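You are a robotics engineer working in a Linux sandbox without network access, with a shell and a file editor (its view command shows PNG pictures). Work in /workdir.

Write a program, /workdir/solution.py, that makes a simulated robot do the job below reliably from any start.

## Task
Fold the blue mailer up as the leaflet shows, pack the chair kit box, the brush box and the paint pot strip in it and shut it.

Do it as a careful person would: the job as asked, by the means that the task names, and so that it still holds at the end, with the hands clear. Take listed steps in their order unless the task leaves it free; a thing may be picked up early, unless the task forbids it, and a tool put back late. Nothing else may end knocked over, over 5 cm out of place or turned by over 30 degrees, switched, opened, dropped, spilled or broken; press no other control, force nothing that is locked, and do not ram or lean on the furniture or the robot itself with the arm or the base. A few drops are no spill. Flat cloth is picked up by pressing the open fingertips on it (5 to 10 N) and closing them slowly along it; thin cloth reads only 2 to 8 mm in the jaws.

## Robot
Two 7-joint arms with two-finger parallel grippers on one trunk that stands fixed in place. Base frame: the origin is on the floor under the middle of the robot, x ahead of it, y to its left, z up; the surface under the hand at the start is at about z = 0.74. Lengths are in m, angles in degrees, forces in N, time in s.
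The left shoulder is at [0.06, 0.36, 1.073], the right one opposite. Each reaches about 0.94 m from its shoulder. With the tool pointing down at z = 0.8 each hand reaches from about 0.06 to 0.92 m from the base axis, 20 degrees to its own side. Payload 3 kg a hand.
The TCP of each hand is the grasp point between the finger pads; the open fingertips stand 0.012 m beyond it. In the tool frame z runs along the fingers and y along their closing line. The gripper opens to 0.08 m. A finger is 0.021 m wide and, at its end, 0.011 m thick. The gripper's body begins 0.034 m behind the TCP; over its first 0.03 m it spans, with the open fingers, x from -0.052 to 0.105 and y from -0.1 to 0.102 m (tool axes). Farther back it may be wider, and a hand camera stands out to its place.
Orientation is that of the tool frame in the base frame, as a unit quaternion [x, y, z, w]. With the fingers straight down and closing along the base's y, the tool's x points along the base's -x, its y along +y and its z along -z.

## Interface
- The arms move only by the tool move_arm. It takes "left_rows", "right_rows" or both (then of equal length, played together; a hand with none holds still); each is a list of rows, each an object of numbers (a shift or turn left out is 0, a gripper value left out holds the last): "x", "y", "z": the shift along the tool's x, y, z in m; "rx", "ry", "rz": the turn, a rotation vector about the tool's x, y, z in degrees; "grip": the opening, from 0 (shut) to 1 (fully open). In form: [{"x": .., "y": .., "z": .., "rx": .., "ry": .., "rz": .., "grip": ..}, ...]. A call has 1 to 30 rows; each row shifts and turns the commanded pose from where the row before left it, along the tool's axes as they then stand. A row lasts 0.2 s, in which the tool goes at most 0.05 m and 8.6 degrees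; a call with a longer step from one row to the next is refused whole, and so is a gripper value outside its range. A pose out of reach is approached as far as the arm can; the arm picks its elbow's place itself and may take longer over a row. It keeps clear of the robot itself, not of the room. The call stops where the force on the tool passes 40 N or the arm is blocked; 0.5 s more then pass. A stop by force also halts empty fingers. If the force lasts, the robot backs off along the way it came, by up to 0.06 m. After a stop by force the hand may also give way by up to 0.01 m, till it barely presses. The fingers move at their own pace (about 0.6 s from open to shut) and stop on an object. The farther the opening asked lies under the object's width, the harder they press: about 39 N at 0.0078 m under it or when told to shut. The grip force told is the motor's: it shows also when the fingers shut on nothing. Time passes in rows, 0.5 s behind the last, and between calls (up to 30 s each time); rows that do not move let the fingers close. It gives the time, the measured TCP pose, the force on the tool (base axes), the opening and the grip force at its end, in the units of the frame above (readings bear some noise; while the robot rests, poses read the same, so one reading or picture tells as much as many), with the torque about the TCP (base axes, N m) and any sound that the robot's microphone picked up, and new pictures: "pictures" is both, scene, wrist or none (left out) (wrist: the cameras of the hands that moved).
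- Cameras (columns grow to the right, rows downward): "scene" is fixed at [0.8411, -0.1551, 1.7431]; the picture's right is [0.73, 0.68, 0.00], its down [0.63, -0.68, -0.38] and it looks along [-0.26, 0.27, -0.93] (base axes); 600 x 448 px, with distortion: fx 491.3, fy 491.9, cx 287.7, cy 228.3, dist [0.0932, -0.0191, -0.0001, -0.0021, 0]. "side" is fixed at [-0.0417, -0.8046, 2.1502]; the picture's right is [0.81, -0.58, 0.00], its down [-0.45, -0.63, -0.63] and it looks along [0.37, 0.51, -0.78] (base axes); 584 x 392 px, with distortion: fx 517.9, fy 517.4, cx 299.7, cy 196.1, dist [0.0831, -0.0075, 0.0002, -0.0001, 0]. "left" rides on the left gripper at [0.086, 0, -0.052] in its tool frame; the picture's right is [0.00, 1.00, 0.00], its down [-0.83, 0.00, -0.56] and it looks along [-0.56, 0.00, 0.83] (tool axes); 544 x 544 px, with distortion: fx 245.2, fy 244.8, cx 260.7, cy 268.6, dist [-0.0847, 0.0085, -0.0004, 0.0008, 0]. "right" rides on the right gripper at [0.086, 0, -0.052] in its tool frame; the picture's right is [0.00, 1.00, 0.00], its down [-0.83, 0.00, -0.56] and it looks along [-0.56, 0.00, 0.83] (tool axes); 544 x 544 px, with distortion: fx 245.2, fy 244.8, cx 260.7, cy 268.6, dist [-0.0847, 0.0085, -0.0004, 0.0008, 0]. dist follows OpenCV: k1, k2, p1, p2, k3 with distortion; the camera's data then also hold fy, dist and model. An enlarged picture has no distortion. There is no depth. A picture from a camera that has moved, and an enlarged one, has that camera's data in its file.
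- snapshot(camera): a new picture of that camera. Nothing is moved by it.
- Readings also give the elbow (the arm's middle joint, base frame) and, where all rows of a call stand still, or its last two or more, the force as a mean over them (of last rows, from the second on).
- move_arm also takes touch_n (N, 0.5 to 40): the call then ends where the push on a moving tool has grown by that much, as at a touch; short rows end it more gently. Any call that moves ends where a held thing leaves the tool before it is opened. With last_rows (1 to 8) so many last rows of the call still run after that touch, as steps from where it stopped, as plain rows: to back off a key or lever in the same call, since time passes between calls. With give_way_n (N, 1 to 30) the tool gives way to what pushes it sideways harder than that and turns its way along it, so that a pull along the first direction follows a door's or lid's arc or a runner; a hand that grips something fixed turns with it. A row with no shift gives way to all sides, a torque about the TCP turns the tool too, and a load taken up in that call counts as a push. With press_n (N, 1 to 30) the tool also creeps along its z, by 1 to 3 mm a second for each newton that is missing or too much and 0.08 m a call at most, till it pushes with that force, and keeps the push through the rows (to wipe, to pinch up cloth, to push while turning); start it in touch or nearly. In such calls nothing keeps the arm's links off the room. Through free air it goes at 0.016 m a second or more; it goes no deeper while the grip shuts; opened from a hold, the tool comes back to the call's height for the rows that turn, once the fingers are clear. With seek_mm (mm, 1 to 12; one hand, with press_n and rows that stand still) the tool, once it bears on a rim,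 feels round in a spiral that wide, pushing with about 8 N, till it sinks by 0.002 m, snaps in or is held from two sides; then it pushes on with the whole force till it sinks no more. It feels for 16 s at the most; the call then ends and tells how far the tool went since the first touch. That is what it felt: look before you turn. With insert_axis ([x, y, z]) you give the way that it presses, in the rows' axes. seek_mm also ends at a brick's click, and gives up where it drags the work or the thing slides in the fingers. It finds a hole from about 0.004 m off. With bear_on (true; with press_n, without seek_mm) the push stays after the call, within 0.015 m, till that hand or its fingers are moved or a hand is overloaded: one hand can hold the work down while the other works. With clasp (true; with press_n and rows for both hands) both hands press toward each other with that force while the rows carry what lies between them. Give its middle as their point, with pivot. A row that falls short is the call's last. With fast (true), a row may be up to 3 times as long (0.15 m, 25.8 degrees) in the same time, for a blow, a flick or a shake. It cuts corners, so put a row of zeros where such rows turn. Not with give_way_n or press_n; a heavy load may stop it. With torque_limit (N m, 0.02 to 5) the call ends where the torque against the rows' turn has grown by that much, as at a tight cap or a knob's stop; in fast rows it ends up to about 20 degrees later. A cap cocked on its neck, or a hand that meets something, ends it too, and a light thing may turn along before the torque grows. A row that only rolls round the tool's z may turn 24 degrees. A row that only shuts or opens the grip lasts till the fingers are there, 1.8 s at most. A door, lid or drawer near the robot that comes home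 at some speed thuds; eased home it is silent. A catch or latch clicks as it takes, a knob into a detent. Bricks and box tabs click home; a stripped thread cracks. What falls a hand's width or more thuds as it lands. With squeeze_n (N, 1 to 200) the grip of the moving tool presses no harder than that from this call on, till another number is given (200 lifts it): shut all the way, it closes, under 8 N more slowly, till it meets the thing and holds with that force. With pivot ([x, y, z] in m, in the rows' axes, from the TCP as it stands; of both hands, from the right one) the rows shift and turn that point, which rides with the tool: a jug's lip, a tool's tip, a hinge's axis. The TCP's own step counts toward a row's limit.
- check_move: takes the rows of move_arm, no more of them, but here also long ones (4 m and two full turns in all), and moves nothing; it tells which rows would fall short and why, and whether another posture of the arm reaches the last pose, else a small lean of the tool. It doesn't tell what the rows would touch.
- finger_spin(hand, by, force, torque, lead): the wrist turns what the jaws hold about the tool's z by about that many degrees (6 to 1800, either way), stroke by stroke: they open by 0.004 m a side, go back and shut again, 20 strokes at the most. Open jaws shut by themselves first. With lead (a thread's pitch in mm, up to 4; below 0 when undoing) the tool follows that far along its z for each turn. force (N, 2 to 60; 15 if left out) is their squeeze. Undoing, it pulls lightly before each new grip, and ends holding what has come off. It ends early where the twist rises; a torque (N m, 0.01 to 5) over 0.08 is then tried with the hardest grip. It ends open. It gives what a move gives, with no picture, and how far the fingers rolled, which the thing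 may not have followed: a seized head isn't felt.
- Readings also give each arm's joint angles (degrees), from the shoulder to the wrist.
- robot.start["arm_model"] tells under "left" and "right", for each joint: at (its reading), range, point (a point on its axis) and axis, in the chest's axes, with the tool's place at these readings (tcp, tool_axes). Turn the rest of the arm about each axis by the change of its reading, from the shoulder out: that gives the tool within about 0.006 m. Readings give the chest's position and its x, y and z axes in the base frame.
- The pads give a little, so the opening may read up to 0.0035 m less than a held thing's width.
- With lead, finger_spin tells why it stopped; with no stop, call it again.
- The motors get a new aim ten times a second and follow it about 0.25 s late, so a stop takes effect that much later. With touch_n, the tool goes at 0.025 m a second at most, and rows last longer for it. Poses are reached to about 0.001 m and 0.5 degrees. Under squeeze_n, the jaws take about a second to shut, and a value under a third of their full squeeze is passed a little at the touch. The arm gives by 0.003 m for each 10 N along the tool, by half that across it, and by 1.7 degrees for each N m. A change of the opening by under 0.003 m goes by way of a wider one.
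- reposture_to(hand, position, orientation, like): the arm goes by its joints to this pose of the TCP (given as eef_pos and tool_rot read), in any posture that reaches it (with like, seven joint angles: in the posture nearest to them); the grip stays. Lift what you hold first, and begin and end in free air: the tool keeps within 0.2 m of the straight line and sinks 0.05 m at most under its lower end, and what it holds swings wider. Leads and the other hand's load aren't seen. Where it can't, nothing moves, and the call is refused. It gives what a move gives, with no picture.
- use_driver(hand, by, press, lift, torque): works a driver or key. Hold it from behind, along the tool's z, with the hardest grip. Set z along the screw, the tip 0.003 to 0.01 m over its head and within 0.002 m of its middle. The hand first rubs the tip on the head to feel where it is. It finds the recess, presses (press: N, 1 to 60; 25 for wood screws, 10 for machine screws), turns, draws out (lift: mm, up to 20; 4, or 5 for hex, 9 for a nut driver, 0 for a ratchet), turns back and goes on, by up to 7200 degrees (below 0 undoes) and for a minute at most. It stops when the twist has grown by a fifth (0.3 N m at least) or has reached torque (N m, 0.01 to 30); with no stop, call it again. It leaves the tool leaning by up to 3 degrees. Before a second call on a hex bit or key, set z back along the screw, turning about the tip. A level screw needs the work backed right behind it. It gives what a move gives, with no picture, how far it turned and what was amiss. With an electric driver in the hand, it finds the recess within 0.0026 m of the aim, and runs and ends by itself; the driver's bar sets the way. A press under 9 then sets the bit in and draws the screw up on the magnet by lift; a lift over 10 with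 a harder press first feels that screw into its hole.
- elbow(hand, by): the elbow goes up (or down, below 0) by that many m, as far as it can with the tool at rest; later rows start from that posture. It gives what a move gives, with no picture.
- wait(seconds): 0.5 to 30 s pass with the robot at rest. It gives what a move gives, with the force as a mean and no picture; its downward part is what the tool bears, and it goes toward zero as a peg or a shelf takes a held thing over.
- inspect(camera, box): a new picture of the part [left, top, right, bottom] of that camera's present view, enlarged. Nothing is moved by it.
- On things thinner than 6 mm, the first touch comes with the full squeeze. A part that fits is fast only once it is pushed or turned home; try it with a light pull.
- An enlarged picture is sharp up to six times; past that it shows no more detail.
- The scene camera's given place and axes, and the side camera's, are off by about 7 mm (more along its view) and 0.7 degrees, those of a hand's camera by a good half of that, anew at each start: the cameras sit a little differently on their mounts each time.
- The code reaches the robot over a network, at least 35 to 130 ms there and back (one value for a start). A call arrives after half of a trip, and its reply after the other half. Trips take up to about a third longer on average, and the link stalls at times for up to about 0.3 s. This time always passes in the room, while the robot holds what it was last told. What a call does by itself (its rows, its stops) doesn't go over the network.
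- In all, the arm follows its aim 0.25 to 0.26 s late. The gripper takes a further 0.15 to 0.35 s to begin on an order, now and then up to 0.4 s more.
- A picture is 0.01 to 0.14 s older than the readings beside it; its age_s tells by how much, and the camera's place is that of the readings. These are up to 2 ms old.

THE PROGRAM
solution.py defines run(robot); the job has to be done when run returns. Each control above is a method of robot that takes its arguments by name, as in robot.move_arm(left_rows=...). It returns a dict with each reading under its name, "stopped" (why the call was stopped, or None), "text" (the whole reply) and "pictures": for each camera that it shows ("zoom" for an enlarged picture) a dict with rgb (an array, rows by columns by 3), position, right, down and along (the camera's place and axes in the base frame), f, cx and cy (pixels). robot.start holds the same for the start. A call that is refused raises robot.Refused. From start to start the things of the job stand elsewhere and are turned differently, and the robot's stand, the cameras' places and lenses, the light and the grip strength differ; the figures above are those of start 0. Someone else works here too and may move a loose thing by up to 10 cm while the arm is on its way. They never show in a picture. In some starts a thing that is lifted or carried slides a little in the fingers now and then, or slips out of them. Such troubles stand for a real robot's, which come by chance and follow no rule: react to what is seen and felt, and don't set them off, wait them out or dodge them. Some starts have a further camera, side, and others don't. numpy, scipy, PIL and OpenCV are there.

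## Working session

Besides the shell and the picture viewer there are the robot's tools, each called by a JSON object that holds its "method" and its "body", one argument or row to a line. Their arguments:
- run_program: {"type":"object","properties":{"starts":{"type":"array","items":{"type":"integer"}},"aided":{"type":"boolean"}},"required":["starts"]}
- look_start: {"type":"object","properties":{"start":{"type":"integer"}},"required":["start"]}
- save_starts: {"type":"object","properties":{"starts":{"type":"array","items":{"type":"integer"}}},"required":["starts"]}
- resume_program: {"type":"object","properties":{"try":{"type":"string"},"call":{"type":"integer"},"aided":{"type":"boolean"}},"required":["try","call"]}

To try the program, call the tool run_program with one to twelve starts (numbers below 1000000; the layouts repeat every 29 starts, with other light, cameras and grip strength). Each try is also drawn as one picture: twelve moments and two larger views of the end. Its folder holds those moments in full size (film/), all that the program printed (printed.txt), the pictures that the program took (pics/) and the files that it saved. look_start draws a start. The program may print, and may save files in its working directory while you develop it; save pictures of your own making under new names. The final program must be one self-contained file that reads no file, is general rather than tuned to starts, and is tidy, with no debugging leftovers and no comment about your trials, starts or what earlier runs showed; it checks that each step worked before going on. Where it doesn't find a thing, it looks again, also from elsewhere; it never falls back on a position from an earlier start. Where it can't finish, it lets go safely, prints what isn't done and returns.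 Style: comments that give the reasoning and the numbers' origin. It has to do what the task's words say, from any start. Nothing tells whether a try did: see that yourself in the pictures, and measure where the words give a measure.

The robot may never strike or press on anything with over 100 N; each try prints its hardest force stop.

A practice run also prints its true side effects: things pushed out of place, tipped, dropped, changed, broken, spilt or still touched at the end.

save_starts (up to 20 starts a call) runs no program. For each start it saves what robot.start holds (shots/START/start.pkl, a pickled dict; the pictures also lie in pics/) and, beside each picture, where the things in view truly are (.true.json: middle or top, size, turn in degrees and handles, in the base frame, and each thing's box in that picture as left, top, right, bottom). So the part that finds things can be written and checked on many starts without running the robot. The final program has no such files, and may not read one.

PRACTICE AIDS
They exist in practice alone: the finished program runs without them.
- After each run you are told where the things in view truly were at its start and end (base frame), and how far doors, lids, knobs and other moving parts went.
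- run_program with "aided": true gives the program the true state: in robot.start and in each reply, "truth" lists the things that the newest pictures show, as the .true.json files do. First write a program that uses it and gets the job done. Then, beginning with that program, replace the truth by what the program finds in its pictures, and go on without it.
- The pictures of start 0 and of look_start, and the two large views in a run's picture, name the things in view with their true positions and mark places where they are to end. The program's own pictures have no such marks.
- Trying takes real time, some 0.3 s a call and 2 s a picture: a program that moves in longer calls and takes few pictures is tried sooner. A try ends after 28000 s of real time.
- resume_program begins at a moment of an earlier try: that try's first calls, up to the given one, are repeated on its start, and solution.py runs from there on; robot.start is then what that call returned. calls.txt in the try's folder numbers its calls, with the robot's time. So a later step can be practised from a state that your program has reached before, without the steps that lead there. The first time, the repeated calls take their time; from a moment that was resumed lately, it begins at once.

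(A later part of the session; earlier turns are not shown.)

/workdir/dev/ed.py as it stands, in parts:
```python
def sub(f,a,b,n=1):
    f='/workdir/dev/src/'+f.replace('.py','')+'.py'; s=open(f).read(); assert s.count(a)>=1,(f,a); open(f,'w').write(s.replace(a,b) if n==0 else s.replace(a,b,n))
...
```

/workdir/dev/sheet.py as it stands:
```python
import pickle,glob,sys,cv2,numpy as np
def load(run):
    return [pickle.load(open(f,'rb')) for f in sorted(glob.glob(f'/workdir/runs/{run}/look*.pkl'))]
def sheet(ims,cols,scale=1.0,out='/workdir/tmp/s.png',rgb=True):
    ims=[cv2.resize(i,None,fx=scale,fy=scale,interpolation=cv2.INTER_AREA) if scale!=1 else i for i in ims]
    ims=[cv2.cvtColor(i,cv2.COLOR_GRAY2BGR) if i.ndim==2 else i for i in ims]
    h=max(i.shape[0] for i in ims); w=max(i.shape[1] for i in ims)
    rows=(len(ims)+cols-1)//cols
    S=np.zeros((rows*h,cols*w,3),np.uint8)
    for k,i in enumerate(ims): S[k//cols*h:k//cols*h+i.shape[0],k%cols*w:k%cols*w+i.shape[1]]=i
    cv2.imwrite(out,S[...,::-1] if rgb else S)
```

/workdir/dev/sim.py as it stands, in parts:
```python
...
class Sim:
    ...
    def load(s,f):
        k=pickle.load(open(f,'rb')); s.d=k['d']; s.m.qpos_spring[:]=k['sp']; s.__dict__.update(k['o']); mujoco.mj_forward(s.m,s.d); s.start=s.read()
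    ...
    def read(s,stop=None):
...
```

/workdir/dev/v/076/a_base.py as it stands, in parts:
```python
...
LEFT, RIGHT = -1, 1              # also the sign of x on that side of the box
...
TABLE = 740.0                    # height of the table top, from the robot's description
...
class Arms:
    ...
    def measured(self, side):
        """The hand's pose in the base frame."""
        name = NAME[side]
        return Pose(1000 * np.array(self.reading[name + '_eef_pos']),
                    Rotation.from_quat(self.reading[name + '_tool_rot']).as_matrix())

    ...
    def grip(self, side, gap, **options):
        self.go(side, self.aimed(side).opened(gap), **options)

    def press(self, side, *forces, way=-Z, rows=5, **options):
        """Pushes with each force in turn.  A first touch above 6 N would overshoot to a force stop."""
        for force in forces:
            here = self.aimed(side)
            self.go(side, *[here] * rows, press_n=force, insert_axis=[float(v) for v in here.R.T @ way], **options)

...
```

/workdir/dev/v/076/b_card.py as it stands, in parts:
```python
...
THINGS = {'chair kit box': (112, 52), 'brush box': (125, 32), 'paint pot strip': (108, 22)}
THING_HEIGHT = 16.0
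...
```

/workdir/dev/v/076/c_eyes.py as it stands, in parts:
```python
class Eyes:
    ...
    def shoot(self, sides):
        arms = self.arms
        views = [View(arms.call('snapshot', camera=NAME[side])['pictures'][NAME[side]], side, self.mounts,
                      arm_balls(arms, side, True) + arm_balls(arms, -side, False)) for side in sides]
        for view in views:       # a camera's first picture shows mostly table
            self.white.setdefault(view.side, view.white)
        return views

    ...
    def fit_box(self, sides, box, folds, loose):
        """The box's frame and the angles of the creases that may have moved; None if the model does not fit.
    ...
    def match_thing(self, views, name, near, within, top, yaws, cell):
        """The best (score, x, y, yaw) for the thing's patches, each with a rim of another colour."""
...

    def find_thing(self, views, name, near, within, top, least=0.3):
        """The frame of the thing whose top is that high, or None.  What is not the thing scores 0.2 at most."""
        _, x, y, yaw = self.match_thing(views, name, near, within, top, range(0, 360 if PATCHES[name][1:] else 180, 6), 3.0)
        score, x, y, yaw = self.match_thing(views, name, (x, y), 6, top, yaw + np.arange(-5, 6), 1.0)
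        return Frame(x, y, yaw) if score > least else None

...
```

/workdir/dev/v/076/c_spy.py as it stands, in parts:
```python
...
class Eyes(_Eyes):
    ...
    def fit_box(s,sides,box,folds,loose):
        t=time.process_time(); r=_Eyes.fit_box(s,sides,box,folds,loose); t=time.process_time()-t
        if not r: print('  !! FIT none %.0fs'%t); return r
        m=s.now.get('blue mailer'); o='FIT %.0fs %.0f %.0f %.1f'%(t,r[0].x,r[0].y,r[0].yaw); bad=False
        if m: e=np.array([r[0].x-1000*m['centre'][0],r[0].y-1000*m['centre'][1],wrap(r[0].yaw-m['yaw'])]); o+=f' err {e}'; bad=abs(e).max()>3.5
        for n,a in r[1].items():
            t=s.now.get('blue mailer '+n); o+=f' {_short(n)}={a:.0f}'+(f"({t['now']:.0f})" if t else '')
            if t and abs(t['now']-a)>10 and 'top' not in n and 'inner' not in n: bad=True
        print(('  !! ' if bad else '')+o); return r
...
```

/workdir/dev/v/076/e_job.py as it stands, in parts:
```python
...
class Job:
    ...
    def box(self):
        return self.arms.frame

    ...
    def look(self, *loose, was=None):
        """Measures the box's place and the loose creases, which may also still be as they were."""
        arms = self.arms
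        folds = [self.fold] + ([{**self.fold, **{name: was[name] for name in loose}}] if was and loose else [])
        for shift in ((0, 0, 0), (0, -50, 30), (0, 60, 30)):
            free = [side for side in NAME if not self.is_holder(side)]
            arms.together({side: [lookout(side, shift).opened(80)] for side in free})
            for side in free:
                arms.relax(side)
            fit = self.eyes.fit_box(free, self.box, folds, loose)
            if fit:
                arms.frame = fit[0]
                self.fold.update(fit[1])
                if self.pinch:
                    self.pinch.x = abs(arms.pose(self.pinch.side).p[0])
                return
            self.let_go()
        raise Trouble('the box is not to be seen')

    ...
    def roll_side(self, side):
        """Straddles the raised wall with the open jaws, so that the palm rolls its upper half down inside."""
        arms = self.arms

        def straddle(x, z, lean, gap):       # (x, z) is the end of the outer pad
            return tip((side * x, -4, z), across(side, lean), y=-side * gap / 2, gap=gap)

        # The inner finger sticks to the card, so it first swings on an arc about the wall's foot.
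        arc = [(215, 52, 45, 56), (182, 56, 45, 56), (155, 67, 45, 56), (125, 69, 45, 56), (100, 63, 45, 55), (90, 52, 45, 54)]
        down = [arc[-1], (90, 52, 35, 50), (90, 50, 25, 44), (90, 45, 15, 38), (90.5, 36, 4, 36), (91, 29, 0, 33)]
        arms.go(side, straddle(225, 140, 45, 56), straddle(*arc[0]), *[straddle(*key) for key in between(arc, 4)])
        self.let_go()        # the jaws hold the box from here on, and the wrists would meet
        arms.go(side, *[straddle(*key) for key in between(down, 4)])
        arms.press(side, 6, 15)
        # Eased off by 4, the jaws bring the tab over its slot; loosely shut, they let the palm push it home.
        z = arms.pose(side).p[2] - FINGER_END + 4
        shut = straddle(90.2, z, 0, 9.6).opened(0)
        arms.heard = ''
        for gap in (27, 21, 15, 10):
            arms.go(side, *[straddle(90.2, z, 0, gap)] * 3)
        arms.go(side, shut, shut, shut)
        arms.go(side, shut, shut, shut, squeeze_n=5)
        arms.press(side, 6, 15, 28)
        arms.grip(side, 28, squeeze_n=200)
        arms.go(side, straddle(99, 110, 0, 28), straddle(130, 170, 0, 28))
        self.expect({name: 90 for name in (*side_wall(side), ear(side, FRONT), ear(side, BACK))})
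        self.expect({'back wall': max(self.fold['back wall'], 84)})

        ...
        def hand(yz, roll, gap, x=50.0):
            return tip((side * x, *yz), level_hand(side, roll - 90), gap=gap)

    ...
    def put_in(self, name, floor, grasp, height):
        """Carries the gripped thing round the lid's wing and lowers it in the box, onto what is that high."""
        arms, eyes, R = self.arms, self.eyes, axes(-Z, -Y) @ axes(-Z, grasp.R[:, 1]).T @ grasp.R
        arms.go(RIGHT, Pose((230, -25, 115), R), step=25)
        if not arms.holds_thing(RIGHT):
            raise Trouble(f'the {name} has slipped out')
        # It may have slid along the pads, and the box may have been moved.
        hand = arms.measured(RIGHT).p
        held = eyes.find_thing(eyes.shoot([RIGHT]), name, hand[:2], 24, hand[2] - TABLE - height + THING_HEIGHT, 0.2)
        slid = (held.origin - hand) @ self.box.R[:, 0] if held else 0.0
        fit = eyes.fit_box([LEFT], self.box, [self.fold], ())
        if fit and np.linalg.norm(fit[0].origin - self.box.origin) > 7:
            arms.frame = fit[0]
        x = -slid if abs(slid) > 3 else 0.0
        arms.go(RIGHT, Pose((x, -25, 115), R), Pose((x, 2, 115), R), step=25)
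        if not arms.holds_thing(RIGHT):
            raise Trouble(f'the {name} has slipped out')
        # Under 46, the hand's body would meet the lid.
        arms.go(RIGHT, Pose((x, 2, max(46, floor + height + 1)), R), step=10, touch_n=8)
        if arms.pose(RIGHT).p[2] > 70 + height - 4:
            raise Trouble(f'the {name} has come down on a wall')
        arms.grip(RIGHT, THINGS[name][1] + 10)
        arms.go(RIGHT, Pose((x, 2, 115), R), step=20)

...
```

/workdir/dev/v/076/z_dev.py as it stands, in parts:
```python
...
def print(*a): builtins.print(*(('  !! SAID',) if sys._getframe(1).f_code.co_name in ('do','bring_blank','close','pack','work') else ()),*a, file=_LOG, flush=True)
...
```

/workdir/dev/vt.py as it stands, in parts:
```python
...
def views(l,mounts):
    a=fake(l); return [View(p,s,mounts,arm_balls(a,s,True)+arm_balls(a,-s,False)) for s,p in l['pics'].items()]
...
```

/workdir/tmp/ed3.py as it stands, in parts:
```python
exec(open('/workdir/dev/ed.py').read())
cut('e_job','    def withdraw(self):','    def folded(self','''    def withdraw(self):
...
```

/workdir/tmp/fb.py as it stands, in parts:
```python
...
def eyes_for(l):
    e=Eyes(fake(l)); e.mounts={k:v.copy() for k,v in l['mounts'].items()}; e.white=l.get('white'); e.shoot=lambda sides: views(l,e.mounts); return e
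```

```bash
cd /workdir; grep -h "THING put_in" runs/07[56]_*/log.txt | sed -E 's/THING put_in //; s/ inbox.*tilt [0-9]+//' | sort | awk '{printf "%s;", $0} END{print ""}' | sed -E 's/(brush box|chair kit box|paint pot strip) //g; s/ err//g; s/ z-?[0-9]+//g; s/  +/ /g'; grep -h "THING is_packed" runs/07[56]_*/log.txt | sed -E 's/THING is_packed //; s/ inbox.*tilt [0-9]+//' | sort | awk '{printf "%s;", $0} END{print ""}' | sed -E 's/(brush box|chair kit box|paint pot strip) //g; s/ err//g; s/ z-?[0-9]+//g; s/  +/ /g'; python3 dev/vt.py <<E
exec(open('/workdir/tmp/fb.py').read())
ims=[]
for f in sorted(glob.glob('/workdir/runs/076_start42/*put_in.pkl')):
    l=pickle.load(open(f,'rb')); ims.append(cv2.resize(l['pics'][1]['rgb'],None,fx=.75,fy=.75))
cv2.imwrite('/workdir/tmp/s.png',np.hstack(ims)[...,::-1])
E
```

```text
0.24 [-0.1 -6.2] -7;0.25 [-1.8 -3.5] -5;0.25 [0.3 0.6] 1;0.26 [-1.2 1.5] 1;0.26 [-2.3 -5.1] -7;0.26 [0.2 2.6] 1;0.27 [-1.2 5. ] 6;0.29 [-0.1 -1.3] -1;0.29 [-0.9 1.6] 1;0.29 [-0.9 2.5] 1;0.29 [-1.4 0.3] 1;0.29 [0.5 0. ] -1;0.29 [0.6 1.9] 2;0.31 [ 0.1 -4.4] -5;0.31 [0.1 0.8] 1;0.34 [-1.9 0.5] 0;0.36 [-1.6 2.6] 1;0.40 [-1.1 -1.1] -1;0.41 [ 0.5 -0.7] -1;0.42 [ 0. -0.9] -2;0.43 [-1.4 -0.5] 0;0.44 [-0.7 -0.6] 0;0.44 [-1. 0.7] 1;0.44 [-1. -0.9] 0;0.45 [ 0.8 -1.2] -2;0.45 [-0.6 1.1] 0;0.45 [-2.7 1.8] 1;0.46 [-1.5 1.2] 1;0.46 [0.8 1.4] 2;0.48 [ 0.2 -1.7] -1;0.48 [-1.7 0.8] 0;0.56 [-0.3 1.2] 0;0.20 NONE;0.20 [-6.6 23.5] -33;0.22 [ -6.5 -24.4] 33;0.22 [0.3 0.8] -1;0.25 [ 1.2 -1.5] 1;0.25 [0.4 1.9] -3;0.27 [ 0. -0.5] -1;0.27 [-0.3 -1.3] 2;0.27 [0.1 1. ] 0;0.28 [0.9 2. ] -3;0.29 [ 0.7 -1.9] 2;0.29 [-1.5 -1.1] 2;0.31 [ 1.1 -1.9] -2;0.32 [-1.9 2.3] 2;0.34 [0.4 2.4] 2;0.36 [-2.3 2. ] 1;
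0.71 [2.9 0.6] -1;0.74 [ 1.2 -0.2] -1;0.74 [ 1.5 -0.2] -1;0.74 [ 2. -0.3] 0;0.75 [ 0.5 -0. ] -1;0.75 [1.8 1. ] 0;0.75 [2.3 0.6] 0;0.77 [1.6 1.8] -1;0.77 [1.7 1. ] 0;0.77 [2.2 0.8] 0;0.78 [ 2. -0.5] 0;0.79 [ 1.7 -0.1] 0;0.80 [1.4 0.1] 0;0.80 [1.7 0.6] -1;0.81 [ 1. -1.1] -1;0.81 [2.1 0.6] -1;0.02 NONE;0.03 NONE;0.84 [-0.3 -0.4] -1;0.84 [-0.4 1.1] 0;0.86 [ 1.1 -0.1] 0;0.87 [ 0.2 -0.2] -1;0.87 [ 0.5 -0. ] 0;0.87 [ 1. -0.1] 0;0.87 [-0.3 0.8] -1;0.87 [-1.3 0.1] 0;0.87 [0.3 0.6] -1;0.87 [0.4 0.1] -1;0.88 [ 1. -0.5] 0;0.89 [ 0.5 -1.3] 0;0.89 [-0.3 -0.1] -1;0.89 [0.1 0.6] 0;0.89 [0.9 0.5] 0;0.90 [ 0. -0.3] 0;0.60 [-0.7 -0.6] 0;0.64 [0. 1.1] 0;0.65 [ 0.5 -0. ] 0;0.66 [0.3 0.1] 1;0.68 [ 0.2 -0.9] 1;0.68 [ 0.3 -0.8] 0;0.70 [ 1.3 -1.1] 0;0.71 [-0.1 0. ] 0;0.72 [-1. 0.5] 0;0.75 [-0.1 0.4] 0;0.76 [-0.1 0.5] 0;0.76 [-0.8 -1.2] -1;0.77 [-1. -0.3] 0;0.78 [ 0.5 -0.2] -1;0.79 [-1.6 0.1] -1;0.79 [0.3 1.6] -1;
```

View /workdir/tmp/s.png

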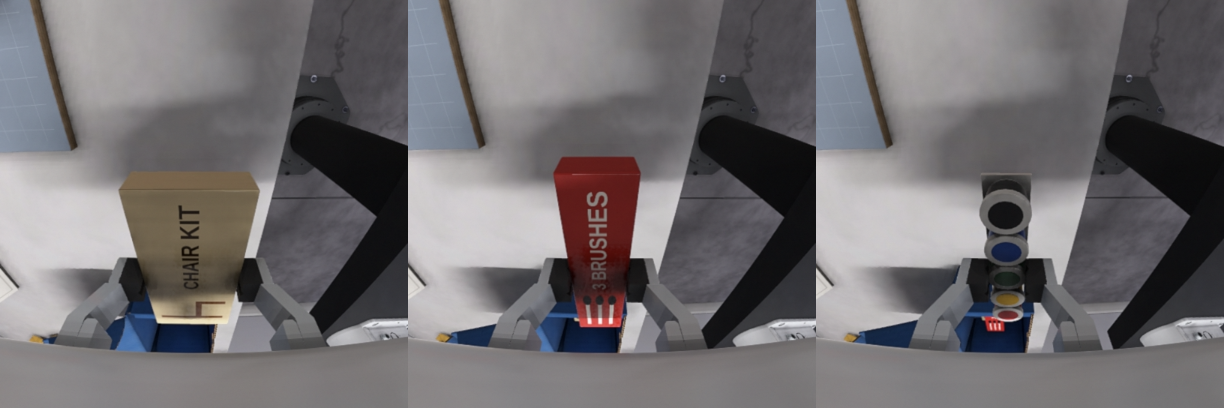

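```bash
cd /workdir; python3 dev/vt.py <<E
exec(open('/workdir/tmp/fb.py').read())
o={}
for d in sorted(glob.glob('/workdir/runs/07[56]_*')):
  for f,name in zip(sorted(glob.glob(d+'/*put_in.pkl')),THINGS):
    l=pickle.load(open(f,'rb')); e=eyes_for(l); vs=views(l,e.mounts); h=e.arms.measured(RIGHT); t=l['truth'].get(name)
    if not t: continue
    yaw=np.degrees(np.arctan2(h.R[1,0],h.R[0,0])); top=h.p[2]-TABLE-3
    s,x,y,a=e.match_thing(vs,name,h.p[:2],24,top,(yaw,yaw+180),1.0)
    er=(np.array([x,y])-1000*np.array(t['centre'][:2]))@h.R[:2,:2]
    o.setdefault(name,[]).append(f'{s:.2f}:{er[0]:.0f},{er[1]:.0f}')
for k,v in o.items(): print(k,' '.join(v))
E
```

```text
chair kit box 0.45:1,1 0.57:-1,1 0.45:-2,-0 0.44:1,-1 0.35:2,1 0.44:0,0 0.48:-1,-2 0.42:-0,0 0.46:1,1 0.46:2,1 0.40:1,-0 0.46:2,1 0.42:1,-1 0.45:1,0 0.46:1,-0 0.41:0,0
brush box 0.25:2,-0 0.31:0,1 0.30:-1,-0 0.28:0,-0 0.23:-0,2 0.29:1,2 0.24:-0,1 0.24:-0,1 0.29:1,1 0.26:2,0 0.27:1,0 0.32:2,0 0.29:1,-1 0.27:-1,1 0.27:1,-1 0.31:-1,-0
paint pot strip 0.32:2,1 0.22:0,-1 0.29:-1,0 0.30:-2,-1 0.27:-0,1 0.36:1,1 0.24:0,-1 0.27:-1,1 0.21:1,1 0.24:0,0 0.14:1,0 0.29:1,1 0.27:2,-1 0.33:1,1 0.18:0,-0 0.25:-2,0
```

```bash
cd /workdir; python3 - <<'E'
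exec(open('/workdir/dev/ed.py').read())
f='e_job.py'
sub(f,"""        for shift in ((0, 0, 0), (0, -50, 30), (0, 60, 30)):
            free""","""        shifts = [(0, 0, 0), (0, -50, 30), (0, 60, 30)]
        if any(name.endswith('ear') for name in loose):      # from the first, a flat front ear is seen edge on
            shifts.reverse()
        for shift in shifts:
            free""")
sub(f,"""        arms.grip(side, 28, squeeze_n=200)
""","""        arms.grip(side, 28, squeeze_n=200)
        arms.press(side, 6, 28)      # without the jaws' friction the wall top comes down level
""")
sub(f,"""        hand = arms.measured(RIGHT).p
        held = eyes.find_thing(eyes.shoot([RIGHT]), name, hand[:2], 24, hand[2] - TABLE - height + THING_HEIGHT, 0.2)
        slid = (held.origin - hand) @ self.box.R[:, 0] if held else 0.0
        fit = eyes.fit_box([LEFT], self.box, [self.fold], ())
        if fit and np.linalg.norm(fit[0].origin - self.box.origin) > 7:
            arms.frame = fit[0]
        x = -slid if abs(slid) > 3 else 0.0
""","""        hand, yaws = arms.measured(RIGHT).p, (self.box.yaw, self.box.yaw + 180)
        score, *held, _ = eyes.match_thing(eyes.shoot([RIGHT]), name, hand[:2], 24,
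                                           hand[2] - TABLE - height + THING_HEIGHT, yaws, 1.0)
        x = (hand[:2] - held) @ self.box.R[:2, 0] if score > 0.12 else 0.0       # the fingers hide half of it
        fit = eyes.fit_box([LEFT], self.box, [self.fold], ())
        if fit and np.linalg.norm(fit[0].origin - self.box.origin) > 10:         # one far view is good to 7
            arms.frame = fit[0]
""")
sub('c_eyes.py',"def find_thing(self, views, name, near, within, top, least=0.3):","def find_thing(self, views, name, near, within, top):")
sub('c_eyes.py',"if score > least else","if score > 0.3 else")
sub('c_spy.py',"bad=abs(e).max()>3.5","bad=abs(e).max()>(3.5 if loose else 7)")
E
cat > dev/sm <<'E'
#!/bin/bash
# summary of the runs with this number prefix
for d in /workdir/runs/$1_*; do echo "== $(basename $d)"; grep -E "!!|FAIL|${2:-NOTHING}" $d/log.txt | grep -v -E "heard: (a )?click|is folded|as much as was asked|!! stopped in row [0-9] \(.*left the tool" | sed -E 's/ [A-Z]+=-?[01]( |$)/ /g; s/ \(the readings are.*one//; s/approached as far as the arm can//' | cut -c1-${3:-170}; done
E
dev/build vision; mkdir -p dev/v/077; cp dev/src/*.py dev/v/077/
```

```text
(no output)
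```

{"method": "run_program", "body": {
  "starts": [32,42,43,44,45,46,47,48,49,50,51,52],
  "aided": true
}}

```text
start 32: the program ran to its end; ended at 653 s after 331 calls; force stops 0; side effects: none; picture: runs/077_start32/film.png
truly, at the start (base frame, m): blue mailer middle [0.542, 0.123, 0.741], turned -75.0 degrees; chair kit box middle [0.766, -0.268, 0.76], turned 94.0 degrees; blue mailer inside top [0.546, 0.124, 0.743], turned -75.0 degrees; brush box middle [0.681, -0.275, 0.76], turned 94.0 degrees; paint pot strip middle [0.606, -0.281, 0.76], turned 94.0 degrees; blue mailer left outer wall middle [0.511, 0.241, 0.741], turned to -0.0 degrees (shut 90.0, open 0.0); blue mailer left back ear middle [0.595, 0.248, 0.741], turned to 0.0 degrees (shut 90.0, open 0.0); packing board middle [0.681, -0.275, 0.746], turned 94.0 degrees; blue mailer back wall middle [0.625, 0.145, 0.741], turned to -0.0 degrees (shut 90.0, open 0.0); blue mailer left wall top middle [0.502, 0.276, 0.741], turned to -0.0 degrees (shut 90.0, open 0.0); blue mailer left front ear middle [0.434, 0.205, 0.741], turned to -0.0 degrees (shut 90.0, open 0.0); blue mailer front wall middle [0.461, 0.101, 0.741], turned to -0.0 degrees (shut 90.0, open 0.0); blue mailer left inner wall middle [0.492, 0.311, 0.741], turned to -0.0 degrees (shut 90.0, open 0.0); blue mailer left lid wing middle [0.679, 0.264, 0.741], turned to 0.0 degrees (shut 90.0, open 0.0); blue mailer lid middle [0.705, 0.166, 0.741], turned to -0.0 degrees (shut 90.0, open 0.0); blue mailer right back ear middle [0.651, 0.04, 0.741], turned to 0.0 degrees (shut 90.0, open 0.0)
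truly, at the end (base frame, m): blue mailer middle [0.546, 0.134, 0.741], turned -89.0 degrees; chair kit box middle [0.55, 0.134, 0.751], turned 91.0 degrees; blue mailer inside top [0.55, 0.134, 0.743], turned -89.0 degrees; brush box middle [0.548, 0.136, 0.767], turned 91.0 degrees; paint pot strip middle [0.548, 0.135, 0.783], turned 92.0 degrees; blue mailer left wall top middle [0.544, 0.219, 0.809], turned to 88.3 degrees (shut 90.0, open 0.0); blue mailer right wall top middle [0.548, 0.048, 0.808], turned to 91.7 degrees (shut 90.0, open 0.0); blue mailer left lid wing middle [0.554, 0.209, 0.783], turned to 94.1 degrees (shut 90.0, open 0.0); blue mailer right lid wing middle [0.557, 0.058, 0.783], turned to 92.9 degrees (shut 90.0, open 0.0); blue mailer left outer wall middle [0.544, 0.222, 0.775], turned to 89.5 degrees (shut 90.0, open 0.0); blue mailer right outer wall middle [0.548, 0.045, 0.775], turned to 89.5 degrees (shut 90.0, open 0.0); blue mailer right front ear middle [0.517, 0.048, 0.775], turned to 89.4 degrees (shut 90.0, open 0.0); blue mailer left front ear middle [0.514, 0.218, 0.775], turned to 89.4 degrees (shut 90.0, open 0.0); blue mailer left inner wall middle [0.545, 0.215, 0.776], turned to 91.1 degrees (shut 90.0, open 0.0); blue mailer right inner wall middle [0.548, 0.052, 0.776], turned to 87.7 degrees (shut 90.0, open 0.0); blue mailer lid middle [0.555, 0.134, 0.807], turned to 96.8 degrees (shut 90.0, open 0.0)
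truly, parts that move: blue mailer left outer wall turns from 90 (shut) to 0 (open) degrees: -0 at the start, -0.1 to 90.5 on the way, 89.5 at the end; blue mailer left back ear turns from 90 (shut) to 0 (open) degrees: 0 at the start, -0.6 to 91.1 on the way, 89.4 at the end; blue mailer back wall turns from 90 (shut) to 0 (open) degrees: -0 at the start, -0 to 134.9 on the way, 84.1 at the end; blue mailer left wall top turns from 90 (shut) to 0 (open) degrees: -0 at the start, -0 to 90.5 on the way, 88.3 at the end; blue mailer left front ear turns from 90 (shut) to 0 (open) degrees: -0 at the start, -22.8 to 91.1 on the way, 89.4 at the end; blue mailer front wall turns from 90 (shut) to 0 (open) degrees: -0 at the start, -15 to 147.6 on the way, 86.3 at the end; blue mailer left inner wall turns from 90 (shut) to 0 (open) degrees: -0 at the start, -0.1 to 110.1 on the way, 91.1 at the end; blue mailer left lid wing turns from 90 (shut) to 0 (open) degrees: 0 at the start, -1.9 to 172 on the way, 94.1 at the end

start 42: the program ran to its end; ended at 682 s after 350 calls; force stops 0; side effects: none; picture: runs/077_start42/film.png
truly, at the start (base frame, m): blue mailer middle [0.499, 0.171, 0.741], turned -71.0 degrees; chair kit box middle [0.665, -0.184, 0.76], turned 178.0 degrees; blue mailer inside top [0.503, 0.173, 0.743], turned -71.0 degrees; brush box middle [0.662, -0.269, 0.76], turned 178.0 degrees; paint pot strip middle [0.66, -0.343, 0.76], turned 178.0 degrees; blue mailer back wall middle [0.579, 0.199, 0.741], turned to -0.0 degrees (shut 90.0, open 0.0); packing board middle [0.662, -0.269, 0.746], turned 178.0 degrees; blue mailer left back ear middle [0.543, 0.3, 0.741], turned to 0.0 degrees (shut 90.0, open 0.0);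 blue mailer lid middle [0.658, 0.226, 0.741], turned to -0.0 degrees (shut 90.0, open 0.0); blue mailer right back ear middle [0.613, 0.097, 0.741], turned to 0.0 degrees (shut 90.0, open 0.0); blue mailer left outer wall middle [0.459, 0.287, 0.741], turned to -0.0 degrees (shut 90.0, open 0.0); blue mailer left lid wing middle [0.624, 0.322, 0.741], turned to 0.0 degrees (shut 90.0, open 0.0); blue mailer right outer wall middle [0.539, 0.056, 0.741], turned to -0.0 degrees (shut 90.0, open 0.0); blue mailer front wall middle [0.419, 0.144, 0.741], turned to 0.0 degrees (shut 90.0, open 0.0); blue mailer right lid wing middle [0.691, 0.13, 0.741], turned to 0.0 degrees (shut 90.0, open 0.0); blue mailer left wall top middle [0.447, 0.321, 0.741], turned to -0.0 degrees (shut 90.0, open 0.0)
truly, at the end (base frame, m): blue mailer middle [0.504, 0.131, 0.741], turned -90.0 degrees; chair kit box middle [0.508, 0.13, 0.751], turned -89.0 degrees; brush box middle [0.507, 0.131, 0.767], turned -89.0 degrees; paint pot strip middle [0.509, 0.13, 0.783], turned -90.0 degrees; blue mailer left wall top middle [0.504, 0.216, 0.809], turned to 88.4 degrees (shut 90.0, open 0.0); blue mailer right wall top middle [0.504, 0.046, 0.808], turned to 94.3 degrees (shut 90.0, open 0.0); blue mailer right lid wing middle [0.512, 0.055, 0.783], turned to 92.6 degrees (shut 90.0, open 0.0); blue mailer left lid wing middle [0.511, 0.206, 0.783], turned to 93.7 degrees (shut 90.0, open 0.0); blue mailer right outer wall middle [0.504, 0.042, 0.775], turned to 89.6 degrees (shut 90.0, open 0.0); blue mailer left outer wall middle [0.504, 0.219, 0.775], turned to 89.5 degrees (shut 90.0, open 0.0); blue mailer right front ear middle [0.474, 0.046, 0.775], turned to 89.4 degrees (shut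 90.0, open 0.0); blue mailer left front ear middle [0.473, 0.216, 0.775], turned to 89.4 degrees (shut 90.0, open 0.0); blue mailer left inner wall middle [0.504, 0.212, 0.776], turned to 91.0 degrees (shut 90.0, open 0.0); blue mailer right inner wall middle [0.504, 0.049, 0.775], turned to 85.1 degrees (shut 90.0, open 0.0); blue mailer lid middle [0.511, 0.131, 0.808], turned to 94.9 degrees (shut 90.0, open 0.0); blue mailer left back ear middle [0.535, 0.216, 0.775], turned to 89.4 degrees (shut 90.0, open 0.0)
truly, parts that move: blue mailer back wall turns from 90 (shut) to 0 (open) degrees: -0 at the start, -0 to 135.9 on the way, 85.7 at the end; blue mailer left back ear turns from 90 (shut) to 0 (open) degrees: 0 at the start, -1.4 to 90.7 on the way, 89.4 at the end; blue mailer lid turns from 90 (shut) to 0 (open) degrees: -0 at the start, -116.4 to 94.9 on the way, 94.9 at the end; blue mailer right back ear turns from 90 (shut) to 0 (open) degrees: 0 at the start, -1.4 to 91.2 on the way, 89.4 at the end; blue mailer left outer wall turns from 90 (shut) to 0 (open) degrees: -0 at the start, -0.1 to 90.4 on the way, 89.5 at the end; blue mailer left lid wing turns from 90 (shut) to 0 (open) degrees: 0 at the start, -1.5 to 172 on the way, 93.7 at the end; blue mailer right outer wall turns from 90 (shut) to 0 (open) degrees: -0 at the start, -0 to 90.4 on the way, 89.6 at the end; blue mailer front wall turns from 90 (shut) to 0 (open) degrees: 0 at the start, -13.7 to 147.5 on the way, 86.7 at the end

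start 43: the program ran to its end; ended at 718 s after 370 calls; force stops 0; side effects: none; picture: runs/077_start43/film.png
truly, at the start (base frame, m): blue mailer middle [0.608, 0.362, 0.741], turned -113.0 degrees; chair kit box middle [0.665, -0.183, 0.76], turned -16.0 degrees; blue mailer inside top [0.612, 0.361, 0.743], turned -113.0 degrees; brush box middle [0.688, -0.101, 0.76], turned -16.0 degrees; paint pot strip middle [0.709, -0.029, 0.76], turned -16.0 degrees; packing board middle [0.688, -0.101, 0.746], turned -16.0 degrees; blue mailer front wall middle [0.53, 0.396, 0.741], turned to 0.0 degrees (shut 90.0, open 0.0); blue mailer right outer wall middle [0.559, 0.25, 0.741], turned to -0.0 degrees (shut 90.0, open 0.0); blue mailer right front ear middle [0.488, 0.297, 0.741], turned to -0.0 degrees (shut 90.0, open 0.0); blue mailer back wall middle [0.686, 0.328, 0.741], turned to -0.0 degrees (shut 90.0, open 0.0); blue mailer right back ear middle [0.642, 0.23, 0.741], turned to 0.0 degrees (shut 90.0, open 0.0); blue mailer right wall top middle [0.545, 0.217, 0.741], turned to -0.0 degrees (shut 90.0, open 0.0); blue mailer left front ear middle [0.574, 0.494, 0.741], turned to -0.0 degrees (shut 90.0, open 0.0); blue mailer left outer wall middle [0.657, 0.474, 0.741], turned to -0.0 degrees (shut 90.0, open 0.0); blue mailer right inner wall middle [0.53, 0.184, 0.741], turned to -0.0 degrees (shut 90.0, open 0.0); blue mailer left back ear middle [0.727, 0.428, 0.741], turned to 0.0 degrees (shut 90.0, open 0.0)
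truly, at the end (base frame, m): blue mailer middle [0.541, 0.221, 0.741], turned -90.0 degrees; chair kit box middle [0.546, 0.222, 0.751], turned 89.0 degrees; blue mailer inside top [0.545, 0.221, 0.743], turned -90.0 degrees; brush box middle [0.544, 0.221, 0.767], turned 90.0 degrees; paint pot strip middle [0.545, 0.22, 0.783], turned 91.0 degrees; blue mailer right wall top middle [0.54, 0.136, 0.808], turned to 92.8 degrees (shut 90.0, open 0.0); blue mailer left wall top middle [0.542, 0.307, 0.809], turned to 87.7 degrees (shut 90.0, open 0.0); blue mailer right lid wing middle [0.545, 0.146, 0.783], turned to 92.7 degrees (shut 90.0, open 0.0); blue mailer left lid wing middle [0.546, 0.297, 0.783], turned to 93.8 degrees (shut 90.0, open 0.0); blue mailer right front ear middle [0.508, 0.137, 0.776], turned to 89.4 degrees (shut 90.0, open 0.0); blue mailer right outer wall middle [0.54, 0.133, 0.775], turned to 89.6 degrees (shut 90.0, open 0.0); blue mailer right inner wall middle [0.54, 0.14, 0.776], turned to 86.6 degrees (shut 90.0, open 0.0); blue mailer left front ear middle [0.51, 0.307, 0.776], turned to 89.4 degrees (shut 90.0, open 0.0); blue mailer lid middle [0.545, 0.221, 0.808], turned to 92.7 degrees (shut 90.0, open 0.0); blue mailer left outer wall middle [0.542, 0.31, 0.775], turned to 89.6 degrees (shut 90.0, open 0.0); blue mailer left inner wall middle [0.542, 0.303, 0.776], turned to 91.7 degrees (shut 90.0, open 0.0)
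truly, parts that move: blue mailer front wall turns from 90 (shut) to 0 (open) degrees: 0 at the start, -15 to 147.8 on the way, 84.5 at the end; blue mailer right outer wall turns from 90 (shut) to 0 (open) degrees: -0 at the start, -0 to 90.4 on the way, 89.6 at the end; blue mailer right front ear turns from 90 (shut) to 0 (open) degrees: -0 at the start, -23 to 90.8 on the way, 89.4 at the end; blue mailer back wall turns from 90 (shut) to 0 (open) degrees: -0 at the start, -0 to 135.1 on the way, 88.3 at the end; blue mailer right back ear turns from 90 (shut) to 0 (open) degrees: 0 at the start, -1 to 91.2 on the way, 89.4 at the end; blue mailer right wall top turns from 90 (shut) to 0 (open) degrees: -0 at the start, -0 to 92.9 on the way, 92.8 at the end; blue mailer left front ear turns from 90 (shut) to 0 (open) degrees: -0 at the start, -23 to 91.1 on the way, 89.4 at the end; blue mailer left outer wall turns from 90 (shut) to 0 (open) degrees: -0 at the start, -0.1 to 90.5 on the way, 89.6 at the end

start 44: the program ran to its end; ended at 703 s after 350 calls; force stops 0; side effects: none; picture: runs/077_start44/film.png
truly, at the start (base frame, m): blue mailer middle [0.586, 0.059, 0.741], turned -72.0 degrees; chair kit box middle [0.637, -0.252, 0.76], turned -133.0 degrees; blue mailer inside top [0.59, 0.06, 0.743], turned -72.0 degrees; brush box middle [0.699, -0.31, 0.76], turned -133.0 degrees; paint pot strip middle [0.754, -0.361, 0.76], turned -133.0 degrees; blue mailer left outer wall middle [0.548, 0.175, 0.741], turned to -0.0 degrees (shut 90.0, open 0.0); blue mailer left back ear middle [0.632, 0.187, 0.741], turned to 0.0 degrees (shut 90.0, open 0.0); blue mailer back wall middle [0.667, 0.085, 0.741], turned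 to -0.0 degrees (shut 90.0, open 0.0); blue mailer left wall top middle [0.536, 0.21, 0.741], turned to -0.0 degrees (shut 90.0, open 0.0); blue mailer left front ear middle [0.473, 0.135, 0.741], turned to -0.0 degrees (shut 90.0, open 0.0); blue mailer left inner wall middle [0.525, 0.244, 0.741], turned to -0.0 degrees (shut 90.0, open 0.0); blue mailer left lid wing middle [0.714, 0.208, 0.741], turned to 0.0 degrees (shut 90.0, open 0.0); blue mailer front wall middle [0.506, 0.032, 0.741], turned to 0.0 degrees (shut 90.0, open 0.0); blue mailer lid middle [0.746, 0.111, 0.741], turned to -0.0 degrees (shut 90.0, open 0.0); blue mailer right back ear middle [0.699, -0.017, 0.741], turned to 0.0 degrees (shut 90.0, open 0.0); blue mailer right outer wall middle [0.624, -0.057, 0.741], turned to -0.0 degrees (shut 90.0, open 0.0)
truly, at the end (base frame, m): blue mailer middle [0.554, 0.13, 0.741], turned -89.0 degrees; blue mailer inside top [0.558, 0.13, 0.743], turned -89.0 degrees; blue mailer left wall top middle [0.553, 0.216, 0.809], turned to 88.2 degrees (shut 90.0, open 0.0); blue mailer right wall top middle [0.555, 0.045, 0.808], turned to 92.7 degrees (shut 90.0, open 0.0); blue mailer left lid wing middle [0.56, 0.206, 0.783], turned to 93.8 degrees (shut 90.0, open 0.0); blue mailer right lid wing middle [0.562, 0.055, 0.783], turned to 92.7 degrees (shut 90.0, open 0.0); blue mailer left front ear middle [0.521, 0.215, 0.776], turned to 89.4 degrees (shut 90.0, open 0.0); blue mailer left outer wall middle [0.553, 0.219, 0.775], turned to 89.5 degrees (shut 90.0, open 0.0); blue mailer right front ear middle [0.523, 0.045, 0.776], turned to 89.4 degrees (shut 90.0, open 0.0); blue mailer right outer wall middle [0.555, 0.042, 0.775], turned to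 89.5 degrees (shut 90.0, open 0.0); blue mailer left inner wall middle [0.553, 0.212, 0.776], turned to 91.2 degrees (shut 90.0, open 0.0); blue mailer right inner wall middle [0.555, 0.049, 0.776], turned to 86.7 degrees (shut 90.0, open 0.0); blue mailer lid middle [0.56, 0.13, 0.807], turned to 95.0 degrees (shut 90.0, open 0.0); blue mailer left back ear middle [0.584, 0.216, 0.775], turned to 89.4 degrees (shut 90.0, open 0.0); blue mailer right back ear middle [0.586, 0.046, 0.775], turned to 89.4 degrees (shut 90.0, open 0.0); blue mailer tuck flap middle [0.507, 0.13, 0.777], turned to 83.7 degrees (shut 90.0, open 0.0)
truly, parts that move: blue mailer left outer wall turns from 90 (shut) to 0 (open) degrees: -0 at the start, -0.1 to 90.4 on the way, 89.5 at the end; blue mailer left back ear turns from 90 (shut) to 0 (open) degrees: 0 at the start, -0.6 to 90.8 on the way, 89.4 at the end; blue mailer back wall turns from 90 (shut) to 0 (open) degrees: -0 at the start, -0 to 134.9 on the way, 86.1 at the end; blue mailer left wall top turns from 90 (shut) to 0 (open) degrees: -0 at the start, -11.6 to 90.4 on the way, 88.2 at the end; blue mailer left front ear turns from 90 (shut) to 0 (open) degrees: -0 at the start, -24.6 to 90.7 on the way, 89.4 at the end; blue mailer left inner wall turns from 90 (shut) to 0 (open) degrees: -0 at the start, -35.1 to 110.1 on the way, 91.2 at the end; blue mailer left lid wing turns from 90 (shut) to 0 (open) degrees: 0 at the start, -10.5 to 172 on the way, 93.8 at the end; blue mailer front wall turns from 90 (shut) to 0 (open) degrees: 0 at the start, -14.9 to 148.3 on the way, 84.4 at the end

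start 45: the program ran to its end; ended at 703 s after 349 calls; force stops 0; side effects: none; picture: runs/077_start45/film.png
truly, at the start (base frame, m): blue mailer middle [0.524, 0.085, 0.741], turned -100.0 degrees; chair kit box middle [0.709, -0.304, 0.76], turned 108.0 degrees; blue mailer inside top [0.528, 0.084, 0.743], turned -100.0 degrees; brush box middle [0.628, -0.331, 0.76], turned 108.0 degrees; paint pot strip middle [0.557, -0.354, 0.76], turned 108.0 degrees; packing board middle [0.628, -0.331, 0.746], turned 108.0 degrees; blue mailer back wall middle [0.608, 0.071, 0.741], turned to -0.0 degrees (shut 90.0, open 0.0); blue mailer left back ear middle [0.624, 0.177, 0.741], turned to 0.0 degrees (shut 90.0, open 0.0); blue mailer left outer wall middle [0.544, 0.205, 0.741], turned to -0.0 degrees (shut 90.0, open 0.0); blue mailer lid middle [0.69, 0.057, 0.741], turned to -0.0 degrees (shut 90.0, open 0.0); blue mailer left wall top middle [0.55, 0.242, 0.741], turned to -0.0 degrees (shut 90.0, open 0.0); blue mailer left lid wing middle [0.706, 0.157, 0.741], turned to 0.0 degrees (shut 90.0, open 0.0); blue mailer front wall middle [0.44, 0.099, 0.741], turned to 0.0 degrees (shut 90.0, open 0.0); blue mailer right back ear middle [0.588, -0.035, 0.741], turned to 0.0 degrees (shut 90.0, open 0.0); blue mailer left front ear middle [0.459, 0.205, 0.741], turned to -0.0 degrees (shut 90.0, open 0.0); blue mailer left inner wall middle [0.556, 0.277, 0.741], turned to -0.0 degrees (shut 90.0, open 0.0)
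truly, at the end (base frame, m): blue mailer middle [0.534, 0.13, 0.741], turned -83.0 degrees; chair kit box middle [0.538, 0.132, 0.751], turned 96.0 degrees; blue mailer inside top [0.538, 0.131, 0.743], turned -83.0 degrees; brush box middle [0.537, 0.132, 0.767], turned 97.0 degrees; paint pot strip middle [0.538, 0.13, 0.783], turned 97.0 degrees; blue mailer right wall top middle [0.544, 0.046, 0.808], turned to 94.5 degrees (shut 90.0, open 0.0); blue mailer left wall top middle [0.524, 0.215, 0.809], turned to 88.6 degrees (shut 90.0, open 0.0); blue mailer right lid wing middle [0.55, 0.056, 0.783], turned to 92.8 degrees (shut 90.0, open 0.0); blue mailer left lid wing middle [0.532, 0.206, 0.783], turned to 94.0 degrees (shut 90.0, open 0.0); blue mailer right front ear middle [0.512, 0.042, 0.775], turned to 89.4 degrees (shut 90.0, open 0.0); blue mailer right outer wall middle [0.544, 0.042, 0.775], turned to 89.6 degrees (shut 90.0, open 0.0); blue mailer right inner wall middle [0.543, 0.049, 0.775], turned to 84.9 degrees (shut 90.0, open 0.0); blue mailer left front ear middle [0.492, 0.211, 0.775], turned to 89.4 degrees (shut 90.0, open 0.0); blue mailer left outer wall middle [0.523, 0.218, 0.775], turned to 89.5 degrees (shut 90.0, open 0.0); blue mailer left inner wall middle [0.524, 0.211, 0.776], turned to 90.8 degrees (shut 90.0, open 0.0); blue mailer lid middle [0.54, 0.131, 0.808], turned to 94.7 degrees (shut 90.0, open 0.0)
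truly, parts that move: blue mailer back wall turns from 90 (shut) to 0 (open) degrees: -0 at the start, -0 to 134.8 on the way, 85.9 at the end; blue mailer left back ear turns from 90 (shut) to 0 (open) degrees: 0 at the start, -0.6 to 91.1 on the way, 89.4 at the end; blue mailer left outer wall turns from 90 (shut) to 0 (open) degrees: -0 at the start, -0.1 to 90.4 on the way, 89.5 at the end; blue mailer lid turns from 90 (shut) to 0 (open) degrees: -0 at the start, -118.9 to 94.7 on the way, 94.7 at the end; blue mailer left wall top turns from 90 (shut) to 0 (open) degrees: -0 at the start, -12.6 to 91 on the way, 88.6 at the end; blue mailer left lid wing turns from 90 (shut) to 0 (open) degrees: 0 at the start, -1.7 to 172 on the way, 94 at the end; blue mailer front wall turns from 90 (shut) to 0 (open) degrees: 0 at the start, -14.2 to 147.5 on the way, 85.2 at the end; blue mailer right back ear turns from 90 (shut) to 0 (open) degrees: 0 at the start, -0.6 to 90.9 on the way, 89.4 at the end

start 46: the program ran to its end; ended at 728 s after 366 calls; force stops 0; side effects: none; picture: runs/077_start46/film.png
truly, at the start (base frame, m): blue mailer middle [0.55, 0.222, 0.741], turned -131.0 degrees; chair kit box middle [0.589, -0.09, 0.76], turned 120.0 degrees; blue mailer inside top [0.553, 0.219, 0.743], turned -131.0 degrees; brush box middle [0.515, -0.132, 0.76], turned 120.0 degrees; paint pot strip middle [0.45, -0.17, 0.76], turned 120.0 degrees; packing board middle [0.515, -0.132, 0.746], turned 120.0 degrees; blue mailer left outer wall middle [0.631, 0.313, 0.741], turned to -0.0 degrees (shut 90.0, open 0.0); blue mailer left front ear middle [0.559, 0.357, 0.741], turned to -0.0 degrees (shut 90.0, open 0.0); blue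 mailer left wall top middle [0.656, 0.341, 0.741], turned to -0.0 degrees (shut 90.0, open 0.0); blue mailer front wall middle [0.487, 0.278, 0.741], turned to 0.0 degrees (shut 90.0, open 0.0); blue mailer left back ear middle [0.684, 0.247, 0.741], turned to 0.0 degrees (shut 90.0, open 0.0); blue mailer back wall middle [0.614, 0.165, 0.741], turned to -0.0 degrees (shut 90.0, open 0.0); blue mailer left inner wall middle [0.679, 0.368, 0.741], turned to -0.0 degrees (shut 90.0, open 0.0); blue mailer left lid wing middle [0.744, 0.187, 0.741], turned to 0.0 degrees (shut 90.0, open 0.0); blue mailer right front ear middle [0.417, 0.196, 0.741], turned to -0.0 degrees (shut 90.0, open 0.0); blue mailer right outer wall middle [0.47, 0.13, 0.741], turned to -0.0 degrees (shut 90.0, open 0.0)
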